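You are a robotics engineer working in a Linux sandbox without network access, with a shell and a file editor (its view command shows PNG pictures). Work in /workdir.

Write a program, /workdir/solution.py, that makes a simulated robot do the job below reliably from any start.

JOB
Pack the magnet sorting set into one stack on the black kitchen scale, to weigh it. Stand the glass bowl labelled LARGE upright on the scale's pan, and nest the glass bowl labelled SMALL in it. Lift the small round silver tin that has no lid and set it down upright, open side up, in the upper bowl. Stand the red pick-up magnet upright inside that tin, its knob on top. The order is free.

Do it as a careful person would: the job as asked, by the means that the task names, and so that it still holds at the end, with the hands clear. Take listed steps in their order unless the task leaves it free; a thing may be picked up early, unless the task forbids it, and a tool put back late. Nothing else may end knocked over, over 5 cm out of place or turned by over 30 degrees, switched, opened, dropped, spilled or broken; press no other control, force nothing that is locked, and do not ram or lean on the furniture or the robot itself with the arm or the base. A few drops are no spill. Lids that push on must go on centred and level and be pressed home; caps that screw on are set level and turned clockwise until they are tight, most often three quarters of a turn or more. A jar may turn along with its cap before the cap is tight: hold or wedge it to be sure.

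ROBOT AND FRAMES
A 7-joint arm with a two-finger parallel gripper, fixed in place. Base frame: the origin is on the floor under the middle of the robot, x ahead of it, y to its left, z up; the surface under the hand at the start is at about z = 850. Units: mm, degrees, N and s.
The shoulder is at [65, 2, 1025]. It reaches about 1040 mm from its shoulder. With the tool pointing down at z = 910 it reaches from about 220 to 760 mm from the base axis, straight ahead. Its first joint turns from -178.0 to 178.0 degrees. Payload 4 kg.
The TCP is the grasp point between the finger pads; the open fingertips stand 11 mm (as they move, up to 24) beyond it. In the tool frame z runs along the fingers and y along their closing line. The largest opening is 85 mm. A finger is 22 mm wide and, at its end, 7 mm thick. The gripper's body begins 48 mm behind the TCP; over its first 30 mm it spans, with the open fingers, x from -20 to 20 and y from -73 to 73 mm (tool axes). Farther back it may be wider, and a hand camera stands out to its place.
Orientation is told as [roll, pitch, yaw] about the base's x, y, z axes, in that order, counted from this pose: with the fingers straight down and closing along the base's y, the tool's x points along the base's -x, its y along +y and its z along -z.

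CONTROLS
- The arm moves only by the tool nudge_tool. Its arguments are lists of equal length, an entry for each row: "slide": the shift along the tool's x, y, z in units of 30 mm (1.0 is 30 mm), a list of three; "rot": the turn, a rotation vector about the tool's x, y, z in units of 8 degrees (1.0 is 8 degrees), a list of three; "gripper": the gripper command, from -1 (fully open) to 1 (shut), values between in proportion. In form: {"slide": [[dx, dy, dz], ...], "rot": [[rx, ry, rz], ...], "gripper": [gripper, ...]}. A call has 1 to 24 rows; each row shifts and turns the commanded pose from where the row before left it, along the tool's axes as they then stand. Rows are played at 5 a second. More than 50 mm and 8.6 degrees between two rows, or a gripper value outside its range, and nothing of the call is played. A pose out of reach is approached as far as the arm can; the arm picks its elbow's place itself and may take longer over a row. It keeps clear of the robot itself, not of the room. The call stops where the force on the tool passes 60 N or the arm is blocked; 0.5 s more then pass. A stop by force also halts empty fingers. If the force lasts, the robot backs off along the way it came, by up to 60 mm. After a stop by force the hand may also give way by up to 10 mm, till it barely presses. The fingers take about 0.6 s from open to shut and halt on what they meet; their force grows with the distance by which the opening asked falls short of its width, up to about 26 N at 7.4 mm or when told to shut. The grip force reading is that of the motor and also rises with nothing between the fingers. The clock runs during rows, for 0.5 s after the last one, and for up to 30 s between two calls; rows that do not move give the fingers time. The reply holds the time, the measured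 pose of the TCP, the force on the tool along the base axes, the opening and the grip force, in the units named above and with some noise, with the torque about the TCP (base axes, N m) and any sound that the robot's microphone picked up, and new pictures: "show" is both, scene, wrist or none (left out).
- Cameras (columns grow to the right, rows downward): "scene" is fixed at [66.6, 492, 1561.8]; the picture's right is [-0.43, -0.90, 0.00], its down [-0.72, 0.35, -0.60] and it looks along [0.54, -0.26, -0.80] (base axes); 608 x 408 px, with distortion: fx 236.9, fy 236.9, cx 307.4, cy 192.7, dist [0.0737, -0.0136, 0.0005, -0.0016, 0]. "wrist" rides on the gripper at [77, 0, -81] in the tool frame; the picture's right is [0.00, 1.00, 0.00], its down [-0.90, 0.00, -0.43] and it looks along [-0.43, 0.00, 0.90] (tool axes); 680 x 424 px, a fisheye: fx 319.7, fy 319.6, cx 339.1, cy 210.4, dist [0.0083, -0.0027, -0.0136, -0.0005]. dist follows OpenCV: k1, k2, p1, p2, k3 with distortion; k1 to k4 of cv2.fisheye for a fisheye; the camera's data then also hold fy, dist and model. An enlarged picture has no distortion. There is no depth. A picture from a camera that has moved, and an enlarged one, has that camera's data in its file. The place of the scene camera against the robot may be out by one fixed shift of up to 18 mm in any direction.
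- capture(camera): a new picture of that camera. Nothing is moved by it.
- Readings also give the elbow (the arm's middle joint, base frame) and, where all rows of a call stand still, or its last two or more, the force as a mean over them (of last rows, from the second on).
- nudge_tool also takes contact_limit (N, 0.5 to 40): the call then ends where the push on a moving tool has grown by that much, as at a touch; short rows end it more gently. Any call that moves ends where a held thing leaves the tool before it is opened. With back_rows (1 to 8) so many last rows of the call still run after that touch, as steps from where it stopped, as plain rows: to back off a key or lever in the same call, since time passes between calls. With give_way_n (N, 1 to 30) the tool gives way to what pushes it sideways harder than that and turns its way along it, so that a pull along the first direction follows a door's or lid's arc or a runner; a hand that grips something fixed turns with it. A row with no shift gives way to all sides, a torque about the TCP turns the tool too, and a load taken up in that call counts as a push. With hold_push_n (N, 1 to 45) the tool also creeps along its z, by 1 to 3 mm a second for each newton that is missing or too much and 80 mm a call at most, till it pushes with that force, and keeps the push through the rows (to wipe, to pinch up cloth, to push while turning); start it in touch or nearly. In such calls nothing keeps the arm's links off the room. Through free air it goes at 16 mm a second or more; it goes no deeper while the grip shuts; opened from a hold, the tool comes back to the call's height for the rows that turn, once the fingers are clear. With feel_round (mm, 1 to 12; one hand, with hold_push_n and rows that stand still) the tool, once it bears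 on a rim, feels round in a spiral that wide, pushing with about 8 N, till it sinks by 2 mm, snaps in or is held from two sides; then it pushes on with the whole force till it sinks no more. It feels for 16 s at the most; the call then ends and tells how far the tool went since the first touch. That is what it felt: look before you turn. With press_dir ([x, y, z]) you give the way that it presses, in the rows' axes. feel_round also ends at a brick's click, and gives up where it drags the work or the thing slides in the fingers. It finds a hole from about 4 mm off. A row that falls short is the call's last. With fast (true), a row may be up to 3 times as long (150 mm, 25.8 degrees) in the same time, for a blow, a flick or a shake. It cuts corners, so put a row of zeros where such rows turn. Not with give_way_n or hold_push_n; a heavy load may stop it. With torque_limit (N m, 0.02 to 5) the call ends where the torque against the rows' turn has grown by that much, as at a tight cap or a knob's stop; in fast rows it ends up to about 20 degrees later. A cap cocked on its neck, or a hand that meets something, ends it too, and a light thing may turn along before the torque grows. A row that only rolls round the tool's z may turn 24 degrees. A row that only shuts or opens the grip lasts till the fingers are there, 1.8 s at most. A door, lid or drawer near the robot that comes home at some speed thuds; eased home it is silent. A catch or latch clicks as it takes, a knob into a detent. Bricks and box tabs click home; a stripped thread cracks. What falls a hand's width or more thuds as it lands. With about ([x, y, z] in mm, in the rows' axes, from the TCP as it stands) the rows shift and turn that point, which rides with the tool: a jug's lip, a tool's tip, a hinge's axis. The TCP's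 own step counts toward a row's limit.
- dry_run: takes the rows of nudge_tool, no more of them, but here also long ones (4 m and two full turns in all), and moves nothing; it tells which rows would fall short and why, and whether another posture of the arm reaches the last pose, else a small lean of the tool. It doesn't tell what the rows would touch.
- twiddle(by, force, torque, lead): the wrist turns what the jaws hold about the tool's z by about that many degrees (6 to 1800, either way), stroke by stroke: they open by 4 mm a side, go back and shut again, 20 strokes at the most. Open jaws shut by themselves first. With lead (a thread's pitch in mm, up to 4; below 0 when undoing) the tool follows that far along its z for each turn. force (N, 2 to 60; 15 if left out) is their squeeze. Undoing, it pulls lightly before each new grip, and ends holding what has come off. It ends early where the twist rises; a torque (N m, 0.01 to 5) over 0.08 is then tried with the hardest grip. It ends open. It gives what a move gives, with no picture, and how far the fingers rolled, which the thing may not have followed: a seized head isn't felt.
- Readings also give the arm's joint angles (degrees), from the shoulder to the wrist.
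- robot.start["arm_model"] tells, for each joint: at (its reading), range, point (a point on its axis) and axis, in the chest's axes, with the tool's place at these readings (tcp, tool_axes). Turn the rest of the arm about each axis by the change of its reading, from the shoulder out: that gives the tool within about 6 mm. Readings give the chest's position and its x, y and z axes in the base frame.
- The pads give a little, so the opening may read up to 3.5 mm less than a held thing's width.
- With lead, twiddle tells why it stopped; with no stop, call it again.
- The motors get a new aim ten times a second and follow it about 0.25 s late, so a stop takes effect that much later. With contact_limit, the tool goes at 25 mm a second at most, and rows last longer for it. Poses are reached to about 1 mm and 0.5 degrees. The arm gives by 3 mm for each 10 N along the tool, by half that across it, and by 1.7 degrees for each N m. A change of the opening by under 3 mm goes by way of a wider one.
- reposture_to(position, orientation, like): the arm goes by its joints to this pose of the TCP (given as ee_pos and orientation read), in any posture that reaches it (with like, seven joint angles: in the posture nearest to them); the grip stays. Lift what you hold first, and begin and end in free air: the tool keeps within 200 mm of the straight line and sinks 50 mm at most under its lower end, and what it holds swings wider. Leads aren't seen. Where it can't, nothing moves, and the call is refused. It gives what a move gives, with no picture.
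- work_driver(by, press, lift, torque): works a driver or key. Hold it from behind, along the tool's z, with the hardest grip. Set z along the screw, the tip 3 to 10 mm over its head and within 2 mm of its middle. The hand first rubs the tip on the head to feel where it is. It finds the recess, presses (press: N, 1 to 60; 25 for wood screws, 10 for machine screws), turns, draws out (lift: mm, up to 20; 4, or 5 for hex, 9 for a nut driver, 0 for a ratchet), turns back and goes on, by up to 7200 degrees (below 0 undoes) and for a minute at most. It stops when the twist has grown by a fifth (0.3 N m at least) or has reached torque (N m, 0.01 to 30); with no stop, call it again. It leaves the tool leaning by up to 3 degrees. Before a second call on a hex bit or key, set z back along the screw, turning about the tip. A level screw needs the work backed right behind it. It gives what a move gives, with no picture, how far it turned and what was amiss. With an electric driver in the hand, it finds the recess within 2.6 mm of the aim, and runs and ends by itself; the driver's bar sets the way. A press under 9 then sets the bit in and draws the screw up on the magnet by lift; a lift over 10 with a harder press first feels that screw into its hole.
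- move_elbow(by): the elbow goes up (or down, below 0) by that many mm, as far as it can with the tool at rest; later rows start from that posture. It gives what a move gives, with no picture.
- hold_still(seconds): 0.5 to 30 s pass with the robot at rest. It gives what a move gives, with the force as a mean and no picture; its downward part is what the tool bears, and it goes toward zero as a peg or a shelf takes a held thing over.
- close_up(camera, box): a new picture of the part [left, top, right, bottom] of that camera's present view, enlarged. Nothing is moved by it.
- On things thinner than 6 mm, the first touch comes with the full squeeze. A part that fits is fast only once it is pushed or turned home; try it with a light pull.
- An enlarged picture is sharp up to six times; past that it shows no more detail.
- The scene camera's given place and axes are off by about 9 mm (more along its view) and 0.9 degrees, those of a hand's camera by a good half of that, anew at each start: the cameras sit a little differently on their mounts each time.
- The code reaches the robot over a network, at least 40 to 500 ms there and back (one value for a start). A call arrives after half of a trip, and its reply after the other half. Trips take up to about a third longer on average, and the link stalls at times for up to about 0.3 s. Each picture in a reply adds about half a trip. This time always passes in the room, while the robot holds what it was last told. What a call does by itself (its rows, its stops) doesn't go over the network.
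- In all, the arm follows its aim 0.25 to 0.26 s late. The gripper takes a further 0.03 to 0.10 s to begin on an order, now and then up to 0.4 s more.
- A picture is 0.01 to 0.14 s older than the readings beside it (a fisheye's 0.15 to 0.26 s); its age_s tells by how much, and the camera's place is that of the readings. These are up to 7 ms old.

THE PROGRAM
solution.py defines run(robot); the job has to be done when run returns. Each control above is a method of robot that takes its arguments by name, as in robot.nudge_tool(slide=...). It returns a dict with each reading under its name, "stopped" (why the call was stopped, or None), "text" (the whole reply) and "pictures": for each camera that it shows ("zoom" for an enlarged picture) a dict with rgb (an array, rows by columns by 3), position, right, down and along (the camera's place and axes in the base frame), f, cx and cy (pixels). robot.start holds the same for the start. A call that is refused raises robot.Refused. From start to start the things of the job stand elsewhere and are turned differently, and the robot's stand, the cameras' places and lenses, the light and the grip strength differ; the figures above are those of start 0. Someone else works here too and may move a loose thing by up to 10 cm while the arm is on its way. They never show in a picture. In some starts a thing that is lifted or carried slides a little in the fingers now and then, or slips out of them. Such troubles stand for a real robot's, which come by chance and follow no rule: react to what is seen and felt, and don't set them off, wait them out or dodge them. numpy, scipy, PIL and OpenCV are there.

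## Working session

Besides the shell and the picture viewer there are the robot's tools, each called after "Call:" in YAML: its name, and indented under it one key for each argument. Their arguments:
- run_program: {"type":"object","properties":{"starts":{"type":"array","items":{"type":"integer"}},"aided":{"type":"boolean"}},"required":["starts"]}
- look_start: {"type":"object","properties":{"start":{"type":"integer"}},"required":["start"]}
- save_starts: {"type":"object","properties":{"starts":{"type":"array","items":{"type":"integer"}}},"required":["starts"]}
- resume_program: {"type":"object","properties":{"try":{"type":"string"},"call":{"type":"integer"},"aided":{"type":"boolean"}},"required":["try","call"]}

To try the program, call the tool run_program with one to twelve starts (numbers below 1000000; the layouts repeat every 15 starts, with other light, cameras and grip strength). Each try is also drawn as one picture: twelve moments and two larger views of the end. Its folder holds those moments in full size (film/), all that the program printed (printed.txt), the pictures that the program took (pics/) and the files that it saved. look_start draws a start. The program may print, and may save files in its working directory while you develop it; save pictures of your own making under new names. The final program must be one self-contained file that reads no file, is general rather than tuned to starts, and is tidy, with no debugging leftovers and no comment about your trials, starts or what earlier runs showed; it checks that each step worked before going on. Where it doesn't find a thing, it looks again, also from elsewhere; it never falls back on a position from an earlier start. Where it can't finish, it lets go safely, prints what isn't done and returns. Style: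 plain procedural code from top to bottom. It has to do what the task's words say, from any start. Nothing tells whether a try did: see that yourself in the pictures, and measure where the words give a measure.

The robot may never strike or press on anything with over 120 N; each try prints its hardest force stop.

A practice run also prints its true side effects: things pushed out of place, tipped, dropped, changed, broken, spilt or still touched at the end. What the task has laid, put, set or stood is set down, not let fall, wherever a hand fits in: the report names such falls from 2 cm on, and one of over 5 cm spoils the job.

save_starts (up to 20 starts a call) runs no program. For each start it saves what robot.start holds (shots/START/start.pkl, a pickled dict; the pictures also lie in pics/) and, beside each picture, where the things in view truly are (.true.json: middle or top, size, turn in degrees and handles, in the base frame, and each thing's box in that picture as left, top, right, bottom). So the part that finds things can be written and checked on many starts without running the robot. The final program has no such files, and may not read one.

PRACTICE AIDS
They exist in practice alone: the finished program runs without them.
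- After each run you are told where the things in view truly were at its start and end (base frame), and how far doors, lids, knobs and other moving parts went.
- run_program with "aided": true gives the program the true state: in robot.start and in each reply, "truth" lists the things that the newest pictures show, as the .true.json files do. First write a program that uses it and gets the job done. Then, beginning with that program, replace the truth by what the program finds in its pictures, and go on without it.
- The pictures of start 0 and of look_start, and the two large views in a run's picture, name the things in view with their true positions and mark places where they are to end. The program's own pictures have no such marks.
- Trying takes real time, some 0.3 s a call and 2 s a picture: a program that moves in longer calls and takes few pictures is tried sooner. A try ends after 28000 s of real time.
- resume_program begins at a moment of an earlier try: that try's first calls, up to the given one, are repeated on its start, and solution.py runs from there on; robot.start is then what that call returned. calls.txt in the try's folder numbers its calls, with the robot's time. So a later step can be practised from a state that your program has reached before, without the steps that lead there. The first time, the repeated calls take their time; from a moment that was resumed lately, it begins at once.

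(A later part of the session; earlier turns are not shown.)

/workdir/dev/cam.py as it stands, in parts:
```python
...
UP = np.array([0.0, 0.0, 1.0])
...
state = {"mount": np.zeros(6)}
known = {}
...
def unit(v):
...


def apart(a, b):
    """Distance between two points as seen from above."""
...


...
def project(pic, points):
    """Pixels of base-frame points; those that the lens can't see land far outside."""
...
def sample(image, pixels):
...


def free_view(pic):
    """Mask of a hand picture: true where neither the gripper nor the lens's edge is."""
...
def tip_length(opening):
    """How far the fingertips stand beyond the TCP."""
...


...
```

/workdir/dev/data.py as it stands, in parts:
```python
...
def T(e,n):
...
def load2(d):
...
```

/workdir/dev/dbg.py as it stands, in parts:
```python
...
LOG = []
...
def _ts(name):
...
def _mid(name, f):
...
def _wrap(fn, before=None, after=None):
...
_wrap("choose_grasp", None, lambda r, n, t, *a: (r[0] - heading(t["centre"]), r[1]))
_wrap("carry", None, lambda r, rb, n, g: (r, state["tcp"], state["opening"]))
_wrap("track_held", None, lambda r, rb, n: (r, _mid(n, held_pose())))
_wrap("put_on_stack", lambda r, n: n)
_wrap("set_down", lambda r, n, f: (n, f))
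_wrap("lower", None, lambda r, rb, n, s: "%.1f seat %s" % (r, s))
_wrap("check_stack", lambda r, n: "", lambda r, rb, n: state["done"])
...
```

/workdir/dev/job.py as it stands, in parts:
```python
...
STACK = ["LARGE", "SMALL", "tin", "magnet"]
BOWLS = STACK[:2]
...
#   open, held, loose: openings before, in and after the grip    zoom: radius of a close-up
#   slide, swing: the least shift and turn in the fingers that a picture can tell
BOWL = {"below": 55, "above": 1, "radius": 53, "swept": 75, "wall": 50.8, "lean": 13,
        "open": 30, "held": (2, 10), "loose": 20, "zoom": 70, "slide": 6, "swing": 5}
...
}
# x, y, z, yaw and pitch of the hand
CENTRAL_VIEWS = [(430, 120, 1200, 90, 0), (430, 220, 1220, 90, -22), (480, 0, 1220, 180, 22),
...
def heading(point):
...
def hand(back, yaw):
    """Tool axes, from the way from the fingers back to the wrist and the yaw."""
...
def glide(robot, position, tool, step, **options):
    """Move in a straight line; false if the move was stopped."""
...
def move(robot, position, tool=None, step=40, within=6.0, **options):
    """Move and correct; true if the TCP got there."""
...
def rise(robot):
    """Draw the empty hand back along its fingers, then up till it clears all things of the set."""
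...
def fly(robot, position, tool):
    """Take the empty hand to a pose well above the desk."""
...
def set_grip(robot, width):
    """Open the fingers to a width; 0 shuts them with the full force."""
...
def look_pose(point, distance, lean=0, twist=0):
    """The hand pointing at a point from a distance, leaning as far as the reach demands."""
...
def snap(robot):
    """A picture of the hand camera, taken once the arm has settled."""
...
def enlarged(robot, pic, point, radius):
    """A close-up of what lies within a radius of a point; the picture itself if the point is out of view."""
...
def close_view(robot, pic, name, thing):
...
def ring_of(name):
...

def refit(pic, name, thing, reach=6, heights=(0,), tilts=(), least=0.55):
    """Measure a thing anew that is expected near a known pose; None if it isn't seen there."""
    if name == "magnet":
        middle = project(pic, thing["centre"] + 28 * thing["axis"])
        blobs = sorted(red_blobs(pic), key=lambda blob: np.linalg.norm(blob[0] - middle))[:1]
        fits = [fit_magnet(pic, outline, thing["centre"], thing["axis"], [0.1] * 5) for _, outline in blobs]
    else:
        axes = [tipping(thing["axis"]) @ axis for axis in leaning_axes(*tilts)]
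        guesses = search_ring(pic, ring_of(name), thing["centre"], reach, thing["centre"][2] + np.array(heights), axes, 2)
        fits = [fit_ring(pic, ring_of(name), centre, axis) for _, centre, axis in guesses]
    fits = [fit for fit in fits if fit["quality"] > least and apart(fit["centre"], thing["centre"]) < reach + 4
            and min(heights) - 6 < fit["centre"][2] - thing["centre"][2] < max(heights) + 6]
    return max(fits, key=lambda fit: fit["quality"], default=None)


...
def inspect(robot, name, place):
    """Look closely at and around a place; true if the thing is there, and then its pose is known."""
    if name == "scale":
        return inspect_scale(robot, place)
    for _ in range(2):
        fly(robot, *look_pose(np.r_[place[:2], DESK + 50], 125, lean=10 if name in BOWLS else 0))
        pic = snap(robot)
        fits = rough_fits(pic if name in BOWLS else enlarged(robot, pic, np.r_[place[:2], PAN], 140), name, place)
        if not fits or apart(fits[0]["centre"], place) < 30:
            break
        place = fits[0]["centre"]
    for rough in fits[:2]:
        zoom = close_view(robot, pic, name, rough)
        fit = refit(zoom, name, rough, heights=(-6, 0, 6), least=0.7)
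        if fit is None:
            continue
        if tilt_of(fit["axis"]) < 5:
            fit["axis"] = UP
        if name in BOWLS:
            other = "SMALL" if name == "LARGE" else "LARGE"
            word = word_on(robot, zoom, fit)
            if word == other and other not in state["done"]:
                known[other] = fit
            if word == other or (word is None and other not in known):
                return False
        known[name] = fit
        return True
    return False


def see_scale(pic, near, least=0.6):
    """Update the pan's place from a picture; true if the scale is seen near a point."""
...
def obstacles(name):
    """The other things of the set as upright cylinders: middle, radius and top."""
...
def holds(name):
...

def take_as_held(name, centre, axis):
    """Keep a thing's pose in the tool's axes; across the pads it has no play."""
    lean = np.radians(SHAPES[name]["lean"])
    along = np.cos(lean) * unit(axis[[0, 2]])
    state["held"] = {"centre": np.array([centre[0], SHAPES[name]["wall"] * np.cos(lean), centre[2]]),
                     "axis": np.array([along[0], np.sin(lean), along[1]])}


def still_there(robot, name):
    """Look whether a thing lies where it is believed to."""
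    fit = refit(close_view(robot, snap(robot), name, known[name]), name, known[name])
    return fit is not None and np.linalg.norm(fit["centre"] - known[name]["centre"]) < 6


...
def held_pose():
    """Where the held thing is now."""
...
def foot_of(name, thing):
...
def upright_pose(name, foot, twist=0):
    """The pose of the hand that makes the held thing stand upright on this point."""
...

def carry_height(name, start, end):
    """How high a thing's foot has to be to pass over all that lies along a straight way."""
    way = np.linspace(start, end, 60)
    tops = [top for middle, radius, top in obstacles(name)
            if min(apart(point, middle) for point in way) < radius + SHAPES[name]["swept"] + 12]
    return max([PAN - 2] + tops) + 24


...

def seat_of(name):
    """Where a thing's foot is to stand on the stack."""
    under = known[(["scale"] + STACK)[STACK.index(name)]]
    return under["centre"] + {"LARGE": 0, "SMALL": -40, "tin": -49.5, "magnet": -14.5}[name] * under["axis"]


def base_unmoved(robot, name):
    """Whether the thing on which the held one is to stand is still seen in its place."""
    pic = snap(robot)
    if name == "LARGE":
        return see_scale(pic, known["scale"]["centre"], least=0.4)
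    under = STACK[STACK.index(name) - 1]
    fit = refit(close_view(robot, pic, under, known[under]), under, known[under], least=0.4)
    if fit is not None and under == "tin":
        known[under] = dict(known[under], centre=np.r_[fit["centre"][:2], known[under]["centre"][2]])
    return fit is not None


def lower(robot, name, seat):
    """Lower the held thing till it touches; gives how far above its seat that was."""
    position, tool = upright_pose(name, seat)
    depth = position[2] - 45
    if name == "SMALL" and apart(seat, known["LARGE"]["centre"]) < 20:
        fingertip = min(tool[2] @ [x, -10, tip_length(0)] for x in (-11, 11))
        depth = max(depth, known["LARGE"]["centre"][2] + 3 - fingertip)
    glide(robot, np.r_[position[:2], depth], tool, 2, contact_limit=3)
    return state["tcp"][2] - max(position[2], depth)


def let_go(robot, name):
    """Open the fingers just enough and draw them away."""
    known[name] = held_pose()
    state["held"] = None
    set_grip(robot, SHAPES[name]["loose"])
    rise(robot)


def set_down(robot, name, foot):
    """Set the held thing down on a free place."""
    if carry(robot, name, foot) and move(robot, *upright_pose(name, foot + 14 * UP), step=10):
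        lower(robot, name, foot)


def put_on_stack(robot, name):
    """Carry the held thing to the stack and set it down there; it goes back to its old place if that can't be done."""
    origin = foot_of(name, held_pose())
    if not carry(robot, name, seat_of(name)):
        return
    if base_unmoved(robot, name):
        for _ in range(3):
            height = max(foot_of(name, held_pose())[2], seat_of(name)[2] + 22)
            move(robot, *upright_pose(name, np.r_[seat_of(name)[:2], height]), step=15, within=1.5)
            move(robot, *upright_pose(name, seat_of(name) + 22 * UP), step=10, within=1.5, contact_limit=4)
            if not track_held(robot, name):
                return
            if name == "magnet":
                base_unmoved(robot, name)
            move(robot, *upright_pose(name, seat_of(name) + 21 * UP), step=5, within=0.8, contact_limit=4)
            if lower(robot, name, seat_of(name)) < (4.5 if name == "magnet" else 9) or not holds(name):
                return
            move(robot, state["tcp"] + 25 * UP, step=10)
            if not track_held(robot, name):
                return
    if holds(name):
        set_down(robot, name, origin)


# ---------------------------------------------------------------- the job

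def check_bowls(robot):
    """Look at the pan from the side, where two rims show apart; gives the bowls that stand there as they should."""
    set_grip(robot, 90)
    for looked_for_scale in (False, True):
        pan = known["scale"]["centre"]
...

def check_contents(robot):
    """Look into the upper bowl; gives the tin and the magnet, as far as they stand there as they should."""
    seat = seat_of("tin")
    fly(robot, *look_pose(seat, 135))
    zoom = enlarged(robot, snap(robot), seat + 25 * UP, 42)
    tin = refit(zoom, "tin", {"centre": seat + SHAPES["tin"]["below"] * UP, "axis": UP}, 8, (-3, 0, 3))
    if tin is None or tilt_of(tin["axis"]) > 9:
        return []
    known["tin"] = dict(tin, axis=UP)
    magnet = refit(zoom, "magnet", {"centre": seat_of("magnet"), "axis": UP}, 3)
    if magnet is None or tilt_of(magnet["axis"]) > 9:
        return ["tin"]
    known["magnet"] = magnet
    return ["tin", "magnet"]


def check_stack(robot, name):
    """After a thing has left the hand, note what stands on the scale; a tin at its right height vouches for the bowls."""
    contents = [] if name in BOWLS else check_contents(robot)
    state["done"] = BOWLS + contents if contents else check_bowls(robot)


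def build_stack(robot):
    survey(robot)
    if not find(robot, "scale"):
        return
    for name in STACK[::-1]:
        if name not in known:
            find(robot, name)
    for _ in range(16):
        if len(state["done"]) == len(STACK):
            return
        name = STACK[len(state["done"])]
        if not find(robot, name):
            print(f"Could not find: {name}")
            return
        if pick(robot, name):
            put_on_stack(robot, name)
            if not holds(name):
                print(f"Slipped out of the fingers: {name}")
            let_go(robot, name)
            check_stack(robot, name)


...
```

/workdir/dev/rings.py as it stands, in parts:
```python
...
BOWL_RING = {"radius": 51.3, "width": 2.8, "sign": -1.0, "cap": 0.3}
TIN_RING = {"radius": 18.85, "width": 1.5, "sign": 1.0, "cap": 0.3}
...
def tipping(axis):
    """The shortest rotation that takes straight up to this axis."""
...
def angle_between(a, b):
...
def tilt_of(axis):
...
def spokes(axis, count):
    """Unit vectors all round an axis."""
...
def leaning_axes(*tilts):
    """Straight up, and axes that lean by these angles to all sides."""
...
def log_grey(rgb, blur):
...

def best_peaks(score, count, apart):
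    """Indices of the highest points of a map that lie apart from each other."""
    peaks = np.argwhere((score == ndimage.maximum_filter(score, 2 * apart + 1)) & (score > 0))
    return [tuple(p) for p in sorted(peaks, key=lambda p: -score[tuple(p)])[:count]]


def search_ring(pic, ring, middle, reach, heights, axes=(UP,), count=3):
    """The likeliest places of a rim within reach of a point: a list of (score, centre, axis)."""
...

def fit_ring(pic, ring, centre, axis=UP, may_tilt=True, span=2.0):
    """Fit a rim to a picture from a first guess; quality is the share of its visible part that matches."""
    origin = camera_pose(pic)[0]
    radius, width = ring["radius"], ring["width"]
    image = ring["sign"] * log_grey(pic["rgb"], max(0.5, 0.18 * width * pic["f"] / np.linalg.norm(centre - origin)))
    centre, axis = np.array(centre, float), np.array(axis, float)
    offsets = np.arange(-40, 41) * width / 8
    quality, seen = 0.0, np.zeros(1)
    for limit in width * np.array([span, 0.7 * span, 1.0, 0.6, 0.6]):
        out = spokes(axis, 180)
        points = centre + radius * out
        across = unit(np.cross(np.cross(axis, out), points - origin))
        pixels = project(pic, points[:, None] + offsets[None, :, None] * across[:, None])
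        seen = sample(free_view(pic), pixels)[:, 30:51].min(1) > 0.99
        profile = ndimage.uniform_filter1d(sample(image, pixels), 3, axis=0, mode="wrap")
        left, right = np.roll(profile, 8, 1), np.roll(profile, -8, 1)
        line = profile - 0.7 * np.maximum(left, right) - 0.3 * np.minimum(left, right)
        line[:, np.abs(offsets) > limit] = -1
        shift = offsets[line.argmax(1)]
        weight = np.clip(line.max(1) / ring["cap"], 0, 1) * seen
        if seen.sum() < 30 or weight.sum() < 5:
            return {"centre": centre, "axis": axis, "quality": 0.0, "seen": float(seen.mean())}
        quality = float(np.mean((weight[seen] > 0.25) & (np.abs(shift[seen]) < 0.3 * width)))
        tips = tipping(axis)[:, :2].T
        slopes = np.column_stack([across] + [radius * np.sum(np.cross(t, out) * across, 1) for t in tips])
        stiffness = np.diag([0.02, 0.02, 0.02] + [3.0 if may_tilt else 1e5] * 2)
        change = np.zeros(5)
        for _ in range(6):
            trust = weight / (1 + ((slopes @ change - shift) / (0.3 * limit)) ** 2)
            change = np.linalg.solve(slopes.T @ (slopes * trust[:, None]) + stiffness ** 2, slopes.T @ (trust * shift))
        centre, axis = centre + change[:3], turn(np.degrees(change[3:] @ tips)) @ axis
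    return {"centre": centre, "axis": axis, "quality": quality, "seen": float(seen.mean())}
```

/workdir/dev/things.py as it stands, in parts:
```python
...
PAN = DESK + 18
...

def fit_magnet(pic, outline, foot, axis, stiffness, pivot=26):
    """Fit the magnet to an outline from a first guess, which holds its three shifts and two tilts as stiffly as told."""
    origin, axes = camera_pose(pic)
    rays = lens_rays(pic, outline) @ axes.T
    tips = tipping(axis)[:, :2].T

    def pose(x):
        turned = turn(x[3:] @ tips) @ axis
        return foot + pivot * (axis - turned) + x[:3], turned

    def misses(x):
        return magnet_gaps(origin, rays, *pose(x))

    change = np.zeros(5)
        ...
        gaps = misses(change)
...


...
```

```bash
cd /workdir/dev; python3 - <<'E'
s=open('rings.py').read()
s=s.replace("def fit_ring(pic, ring, centre, axis=UP, may_tilt=True, span=2.0):","def fit_ring(pic, ring, centre, axis, level=False):")
s=s.replace('''"""Fit a rim to a picture from a first guess; quality is the share of its visible part that matches."""''','''"""Fit a rim from a first guess (if level, only its x and y); quality is the share of its visible part that matches."""''')
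s=s.replace("np.array([span, 0.7 * span, 1.0, 0.6, 0.6])","np.array([2.0, 1.4, 1.0, 0.6, 0.6])")
s=s.replace("np.diag([0.02, 0.02, 0.02] + [3.0 if may_tilt else 1e5] * 2)","np.diag([0.02, 0.02] + ([1e5] * 3 if level else [0.02, 3.0, 3.0]))")
open('rings.py','w').write(s)
E
cat > t25.py <<'E'
from data import *
from job import *
for run in sorted(glob.glob('/workdir/runs/01[123]_*')):
    run=run.split('/')[-1]
    L=load2(run); k=0
    for n,e in enumerate(L):
        p=e['pic']
        if e['held'] is None or e['kind']!='zoom' or not 15<p['opening']<25 or 'base_unmoved' not in e['by']: continue
        k+=1
        if k>2: break
        tr=[t for t in e['truth'] if t['name']=='silver disc tin'][0]
        kn=e['known']['tin']['centre']
        g=search_ring(p,TIN_RING,kn,6,[kn[2]],[UP],2)
        f=max([fit_ring(p,TIN_RING,c,a,True) for _,c,a in g],key=lambda f:f['quality'])
        print(run[-7:],n,'z',p['tcp'][2],'known err',((kn-9.3*UP-tr['centre'])@p['tool']).round(1),'q %.2f seen %.2f'%(f['quality'],f['seen']),'err',((f['centre']-9.3*UP-tr['centre'])@p['tool']).round(1))
E
python3 t25.py
```

```text
_start3 62 z 1002.6 known err [ 0.4  2.1 -1.4] q 0.77 seen 1.00 err [ 0.8  2.2 -1.4]
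_start3 66 z 968.6 known err [ 0.4  2.2 -1.4] q 0.80 seen 0.82 err [ 1.5  2.3 -1.4]
_start4 206 z 1007.4 known err [-1.   0.3 -1. ] q 0.80 seen 1.00 err [-0.9  0.3 -1. ]
_start4 210 z 969.2 known err [-1.3  0.2 -1. ] q 0.88 seen 0.78 err [-0.5  0.2 -1. ]
start19 179 z 1011.0 known err [ 0.4 -0.4 -0.5] q 0.89 seen 1.00 err [ 0.4 -0.5 -0.5]
start19 183 z 965.0 known err [ 0.5 -0.5 -0.5] q 0.78 seen 0.82 err [ 0.5 -0.7 -0.5]
start21 120 z 1013.3 known err [-0.3 -0.8 -0.5] q 1.00 seen 1.00 err [-0.4 -0.7 -0.5]
start21 124 z 962.6 known err [-0.2 -0.7 -0.5] q 0.76 seen 0.81 err [-0.1 -0.8 -0.5]
start23 130 z 1013.6 known err [ 0.3 -0.7  0.3] q 0.88 seen 1.00 err [ 0.3 -0.6  0.3]
start23 134 z 963.4 known err [ 0.2 -0.6  0.3] q 0.39 seen 0.87 err [ 5.2 -1.1  0.3]
start24 113 z 1021.0 known err [-1.5  0.7  0.3] q 1.00 seen 1.00 err [-1.4  0.8  0.3]
start24 117 z 966.1 known err [-1.3  0.8  0.3] q 0.77 seen 0.86 err [-0.9  0.9  0.2]
start27 109 z 1013.4 known err [-1.2 -0.8 -1.1] q 1.00 seen 1.00 err [-0.9 -0.8 -1.1]
start27 113 z 965.5 known err [-0.9 -0.8 -1.1] q 0.77 seen 0.83 err [-0.5 -0.7 -1.1]
start28 168 z 1018.5 known err [-0.5 -0.8 -0.7] q 1.00 seen 1.00 err [-0.6 -1.  -0.7]
start28 172 z 967.8 known err [-0.5 -1.  -0.7] q 0.76 seen 0.78 err [-0.1 -1.1 -0.8]
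```

```bash
cd /workdir/dev; cp job.py job_v2.py; sed -e 's/def fit_magnet(pic, outline, foot, axis, stiffness, pivot=26):/def fit_magnet(pic, outline, foot, axis, stiffness):/; s/return foot + pivot \* (axis - turned)/return foot + 26 * (axis - turned)/' -i things.py; python3 - <<'E'
s=open('job.py').read()
def rep(a,b):
    global s
    assert s.count(a)==1,(s.count(a),a)
    s=s.replace(a,b)
def between(a,b,new):
    global s
    i=s.index(a); j=s.index(b,i); s=s[:i]+new+s[j:]
between('#   slide, swing:','# x, y, z, yaw','''BOWL = {"below": 55, "above": 1, "radius": 53, "swept": 75, "wall": 49.8, "lean": 13,
        "open": 30, "held": (2, 10), "loose": 20, "zoom": 70}
SHAPES = {
    "LARGE": dict(BOWL, overlap=24),
    "SMALL": dict(BOWL, overlap=21),
    "tin": {"below": 18.7, "above": 0.3, "radius": 20, "swept": 45, "wall": 0, "lean": 0, "overlap": 12,
            "open": 60, "held": (34, 44), "loose": 47, "zoom": 38},
    "magnet": {"below": 0, "above": 45, "radius": 13, "swept": 30, "wall": 0, "lean": 0, "overlap": 18,
               "open": 46, "held": (15, 25), "loose": 34, "zoom": 42},
}
MOST_SAG = 12
''')
rep('def refit(pic, name, thing, reach=6, heights=(0,), tilts=(), least=0.55):','def refit(pic, name, thing, reach=6, heights=(0,), least=0.55, level=False):')
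rep('''        axes = [tipping(thing["axis"]) @ axis for axis in leaning_axes(*tilts)]
        guesses = search_ring(pic, ring_of(name), thing["centre"], reach, thing["centre"][2] + np.array(heights), axes, 2)
        fits = [fit_ring(pic, ring_of(name), centre, axis) for _, centre, axis in guesses]
''','''        levels = thing["centre"][2] + np.array(heights)
        guesses = search_ring(pic, ring_of(name), thing["centre"], reach, levels, [thing["axis"]], 2)
        fits = [fit_ring(pic, ring_of(name), centre, axis, level) for _, centre, axis in guesses]
''')
rep('''        if tilt_of(fit["axis"]) < 5:
            fit["axis"] = UP
''','''        if tilt_of(fit["axis"]) < 5:
            fit = {"centre": fit["centre"] + 0.6 * SHAPES[name]["above"] * (fit["axis"] - UP), "axis": UP}
''')
between('def take_as_held','def still_there','''def take_as_held(name, centre, axis):
    """Keep a gripped thing's pose in the tool's axes; the pads set it straight across them."""
    lean = np.radians(SHAPES[name]["lean"])
    along = np.cos(lean) * unit(axis[[0, 2]])
    state["held"] = state["gripped"] = {"centre": np.array([centre[0], SHAPES[name]["wall"] * np.cos(lean), centre[2]]),
                                        "axis": np.array([along[0], np.sin(lean), along[1]])}


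''')
between('def carry_height','def seat_of','''def sagged_bowl(pic):
    """The held bowl's pose that best matches its rim: it can slide down, and then droop and swing about the pinch."""
    gripped = state["gripped"]
    grid = np.mgrid[-2:24:2, -2:41:2, -30:31:2].reshape(3, -1)
    slide, droop, swing = grid[:, np.hypot(grid[1], grid[2]) < 8 + 2.5 * grid[0]]
    turns = Rotation.from_rotvec(np.stack([droop, swing, 0 * slide], -1), degrees=True).as_matrix()
    pinch = gripped["centre"] - BOWL["wall"] * unit(np.cross([1, 0, 0], gripped["axis"]))
    rim = gripped["centre"] + BOWL_RING["radius"] * spokes(gripped["axis"], 60)
    rims = pinch + (rim - pinch) @ turns.transpose(0, 2, 1) + slide[:, None, None] * [0, 0, 1]
    pixels = project(pic, pic["tcp"] + rims @ pic["tool"].T)
    seen = sample(free_view(pic), pixels)
    score = (sample(dark_lines(pic), pixels) * seen).sum(1) / np.maximum(seen.sum(1), 25)
    best = np.argmax(score - 0.002 * (np.abs(slide) + np.abs(droop) + np.abs(swing)))
    if score[best] < 0.5:
        return state["held"]
    if np.hypot(droop[best], swing[best]) < 5:
        return dict(gripped, centre=gripped["centre"] + [0, 0, max(0, slide[best] + droop[best] - 1)])
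    return {"centre": rims[best].mean(0), "axis": turns[best] @ gripped["axis"]}


def shifted_magnet(robot, pic):
    """The held magnet's pose; small changes can be told only across the pads."""
    gripped, expected = state["gripped"], held_pose()
    fit = refit(close_view(robot, pic, "magnet", expected), "magnet", expected, 20, (-14, 0))
    if fit is None:
        return state["held"]
    centre, axis = (fit["centre"] - state["tcp"]) @ state["tool"], fit["axis"] @ state["tool"]
    if angle_between(axis, gripped["axis"]) > 8:
        return {"centre": centre, "axis": axis}
    return dict(gripped, centre=np.where(np.abs(centre - gripped["centre"]) > [6, 0, 4], centre, gripped["centre"]))


def still_held(robot, name, most_sag):
    """Look how the thing lies in the fingers now; false if it is gone, or has turned in them by more than is allowed."""
    if name != "tin":
        pic = snap(robot)
        if holds(name):
            state["held"] = sagged_bowl(pic) if name in BOWLS else shifted_magnet(robot, pic)
    return holds(name) and angle_between(state["held"]["axis"], state["gripped"]["axis"]) < most_sag


def carry_height(name, start, end):
    """How high a thing's foot has to be to pass over all that lies along a straight way, even if it slides."""
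    way = np.linspace(start, end, 60)
    tops = [top for middle, radius, top in obstacles(name)
            if min(apart(point, middle) for point in way) < radius + SHAPES[name]["swept"] + 12]
    sag = angle_between(state["held"]["axis"], state["gripped"]["axis"])
    return max([PAN] + tops) + (28 if name in BOWLS else 20) + 0.6 * max(sag, tilt_of(held_pose()["axis"]))


def carry(robot, name, goal, most_sag):
    """Carry the held thing over a point: no higher than needed, so it goes up to the stack's height only next to it."""
    start = foot_of(name, held_pose())
    stand_off = BOWL["radius"] + SHAPES[name]["swept"] + 16
    stops = [goal + (start - goal) * stand_off / apart(start, goal)] if apart(start, goal) > stand_off + 20 else []
    for stop in stops + [goal]:
        for _ in range(3):
            foot = foot_of(name, held_pose())
            height = max(carry_height(name, foot, stop), foot[2])
            if height < foot[2] + 5:
                break
            if not (glide(robot, state["tcp"] + (height - foot[2]) * UP, state["tool"], 10)
                    and still_held(robot, name, most_sag)):
                return False
        if not (glide(robot, *upright_pose(name, np.r_[stop[:2], height]), 20) and still_held(robot, name, most_sag)):
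            return False
    return True


''')
between('def base_unmoved','def lower','''def base_unmoved(robot, name):
    """Whether the thing on which the held one is to stand is still seen in its place."""
    pic = snap(robot)
    if name == "LARGE":
        return see_scale(pic, known["scale"]["centre"], least=0.4)
    under = STACK[STACK.index(name) - 1]
    fit = refit(close_view(robot, pic, under, known[under]), under, known[under], least=0.4, level=True)
    if fit is not None and under == "tin" and fit["quality"] > 0.7:
        known[under] = fit
    return fit is not None


''')
between('def lower','def let_go','''def lower(robot, name, seat):
    """Lower the held thing till it touches; a finger outside the upper bowl stays clear of the lower one's rim."""
    position, tool = upright_pose(name, seat)
    depth = position[2] - 45
    if name == "SMALL" and apart(seat, known["LARGE"]["centre"]) < 20:
        fingertip = min(tool[2] @ [x, -10, tip_length(0)] for x in (-11, 11))
        depth = max(depth, known["LARGE"]["centre"][2] + 3 - fingertip)
    glide(robot, np.r_[position[:2], depth], tool, 2, contact_limit=3)


''')
between('def set_down','# ---------------------------------------------------------------- the job','''def set_down(robot, name, foot):
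    """Set the held thing down on a free place."""
    if carry(robot, name, foot, 180):
        move(robot, *upright_pose(name, foot + 25 * UP), step=10, contact_limit=4)
    if holds(name):
        lower(robot, name, np.r_[foot_of(name, held_pose())[:2], foot[2]])


def put_on_stack(robot, name):
    """Carry the held thing to the stack and set it down there; it goes back to its old place if that can't be done."""
    origin = foot_of(name, held_pose())
    if carry(robot, name, seat_of(name), MOST_SAG) and base_unmoved(robot, name):
        seat = seat_of(name)
        move(robot, *upright_pose(name, np.r_[seat[:2], foot_of(name, held_pose())[2]]), step=15, within=1.5)
        if (move(robot, *upright_pose(name, seat + 26 * UP), step=10, within=1.5, contact_limit=4)
                and still_held(robot, name, MOST_SAG)):
            move(robot, *upright_pose(name, seat + 25 * UP), step=5, within=0.8, contact_limit=4)
            lower(robot, name, seat)
            return
    if holds(name):
        set_down(robot, name, origin)


def press_home(robot):
    """The magnet clings to the tin's wall if it brushes it: push it down to the floor with the shut fingertips."""
    knob = known["magnet"]["centre"] + SHAPES["magnet"]["above"] * known["magnet"]["axis"]
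    seated = seat_of("magnet")[2] + SHAPES["magnet"]["above"] + tip_length(0)
    set_grip(robot, 0)
    move(robot, knob + (tip_length(0) + 12) * UP, hand(UP, heading(knob) - 90), step=15, within=1.0, contact_limit=4)
    glide(robot, np.r_[knob[:2], seated - 25], state["tool"], 2, contact_limit=35)
    home = state["tcp"][2] < seated + 3
    rise(robot)
    return home


''')
between('def check_contents','def check_stack','''def check_contents(robot):
    """Look into the upper bowl; gives the tin and the magnet, as far as they stand upright in their places."""
    seat = seat_of("tin")
    set_grip(robot, 90)
    fly(robot, *look_pose(seat, 135))
    zoom = enlarged(robot, snap(robot), seat + 25 * UP, 42)
    tin = refit(zoom, "tin", {"centre": seat + SHAPES["tin"]["below"] * UP, "axis": UP}, 8, (-3, 0, 3))
    if tin is None or tilt_of(tin["axis"]) > 9:
        return []
    known["tin"] = dict(tin, axis=UP)
    magnet = refit(zoom, "magnet", {"centre": seat_of("magnet"), "axis": UP}, 3, (0, 14))
    if magnet is None or tilt_of(magnet["axis"]) > 9:
        return ["tin"]
    known["magnet"] = magnet
    return ["tin", "magnet"]


''')
rep('''        if len(state["done"]) == len(STACK):
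            return
''','''        if len(state["done"]) == len(STACK):
            if known["magnet"]["centre"][2] < seat_of("magnet")[2] + 4.5:
                return
            if not press_home(robot):
                print("The magnet clings to the tin's wall, above its floor.")
            check_stack(robot, "magnet")
            if len(state["done"]) == len(STACK):
                return
''')
open('job.py','w').write(s)
s=open('rings.py').read()
rep('def best_peaks(','''def dark_lines(pic):
    """How strongly each pixel lies on or beside a thin dark line, from 0 to 1."""
    disc = cv2.getStructuringElement(cv2.MORPH_ELLIPSE, (15, 15))
    lines = np.minimum(cv2.morphologyEx(log_grey(pic["rgb"], 1.0), cv2.MORPH_BLACKHAT, disc) / 0.4, 1)
    return cv2.GaussianBlur(cv2.dilate(lines, np.ones((5, 5))), (0, 0), 1.5)


def best_peaks(''')
open('rings.py','w').write(s)
s=open('dbg.py').read()
rep('_wrap("track_held", None, lambda r, rb, n: (r, _mid(n, held_pose())))','_wrap("still_held", None, lambda r, rb, n, m: (r, "#%d" % (len(LOG) - 1), _mid(n, held_pose()), "sag %.0f" % angle_between(state["held"]["axis"], state["gripped"]["axis"]), _ts(n)))\n_wrap("press_home", lambda r: "", lambda r, rb: r)\n_wrap("base_unmoved", None, lambda r, *a: r)')
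rep('lambda r, rb, n, g: (r, state["tcp"]','lambda r, rb, n, g, m: (r, state["tcp"]')
rep('lambda r, rb, n, s: "%.1f seat %s" % (r, s))','lambda r, rb, n, s: "%.1f seat %s" % (foot_of(n, held_pose())[2] - s[2], s))')
open('dbg.py','w').write(s)
E
cat > t26.py <<'E'
from data import *
from job import *
import collections
R=collections.defaultdict(list)
for run in sorted(glob.glob('/workdir/runs/01[123]_*')):
    run=run.split('/')[-1]
    L=load2(run); last=-9
    for n,e in enumerate(L):
        p=e['pic']
        if e['held'] is None or e['kind']!='zoom' or 'base_unmoved' not in e['by'] or 15<p['opening']<25: continue
        under='SMALL' if p['opening']>30 else 'LARGE'
        kn=e['known'][under]
        q=lambda d,l:(lambda f:0 if f is None else round(f['quality'],2))(refit(p,under,dict(kn,centre=kn['centre']+d),least=0,level=l))
        print(run[-7:],n,under,'tool',round(tilt_of(-p['tool'][:,2])),'free',q(0,False),'level',q(0,True),'junk',[q(25*w,True) for w in spokes(UP,6)])
E
python3 t26.py
```

```text
_start3 34 LARGE tool 14 free 0.86 level 0.52 junk [0.23, 0, 0.12, 0.19, 0.26, 0.28]
_start3 48 SMALL tool 0 free 0.88 level 0.78 junk [0, 0.35, 0.3, 0.17, 0.16, 0.13]
start12 34 LARGE tool 13 free 0 level 0 junk [0.32, 0.16, 0.21, 0.21, 0.28, 0.22]
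start12 58 LARGE tool 13 free 0.83 level 0.52 junk [0.37, 0, 0.14, 0.26, 0.17, 0.27]
start13 190 LARGE tool 13 free 0.88 level 0.49 junk [0.33, 0.12, 0.11, 0.22, 0, 0.15]
_start4 117 LARGE tool 13 free 0 level 0.2 junk [0.35, 0.12, 0, 0.12, 0.15, 0.24]
_start4 180 LARGE tool 13 free 0.81 level 0.51 junk [0.36, 0, 0.15, 0.18, 0.2, 0.21]
_start4 193 SMALL tool 0 free 0.95 level 0.86 junk [0.12, 0.27, 0.24, 0.15, 0.15, 0]
start19 57 LARGE tool 13 free 0.83 level 0.51 junk [0.24, 0, 0.08, 0.2, 0.18, 0]
start19 88 SMALL tool 16 free 0 level 0.8 junk [0.2, 0.23, 0.23, 0.2, 0.24, 0]
start19 123 SMALL tool 16 free 0 level 0.81 junk [0.25, 0.29, 0.25, 0.19, 0.22, 0]
start19 158 SMALL tool 11 free 0.56 level 0.7 junk [0.18, 0.21, 0.3, 0.2, 0.18, 0]
start21 61 LARGE tool 13 free 0.6 level 0.51 junk [0.33, 0, 0.11, 0.1, 0.18, 0.08]
start21 92 SMALL tool 12 free 0.72 level 0.55 junk [0.18, 0.21, 0.23, 0.27, 0.16, 0.15]
start23 76 LARGE tool 13 free 0.87 level 0.61 junk [0.1, 0.22, 0.18, 0.22, 0.1, 0.11]
start23 109 SMALL tool 8 free 0.74 level 0.4 junk [0.19, 0.16, 0.25, 0.25, 0.32, 0.27]
start24 61 LARGE tool 13 free 0.76 level 0.57 junk [0.3, 0.14, 0.12, 0.18, 0.18, 0.18]
start24 92 SMALL tool 12 free 0.72 level 0.68 junk [0.15, 0.19, 0.18, 0.22, 0.14, 0.16]
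start27 57 LARGE tool 13 free 0.81 level 0.53 junk [0.34, 0.2, 0.18, 0.21, 0.17, 0.16]
start27 88 SMALL tool 10 free 0.73 level 0.66 junk [0.16, 0.13, 0.18, 0.19, 0.13, 0.16]
start28 59 LARGE tool 13 free 0.24 level 0.15 junk [0, 0.15, 0.16, 0.08, 0.22, 0.16]
start28 116 LARGE tool 13 free 0.8 level 0.48 junk [0.33, 0.15, 0, 0.23, 0.21, 0.23]
start28 147 SMALL tool 3 free 0.75 level 0.68 junk [0, 0.15, 0.12, 0.14, 0, 0.3]
```

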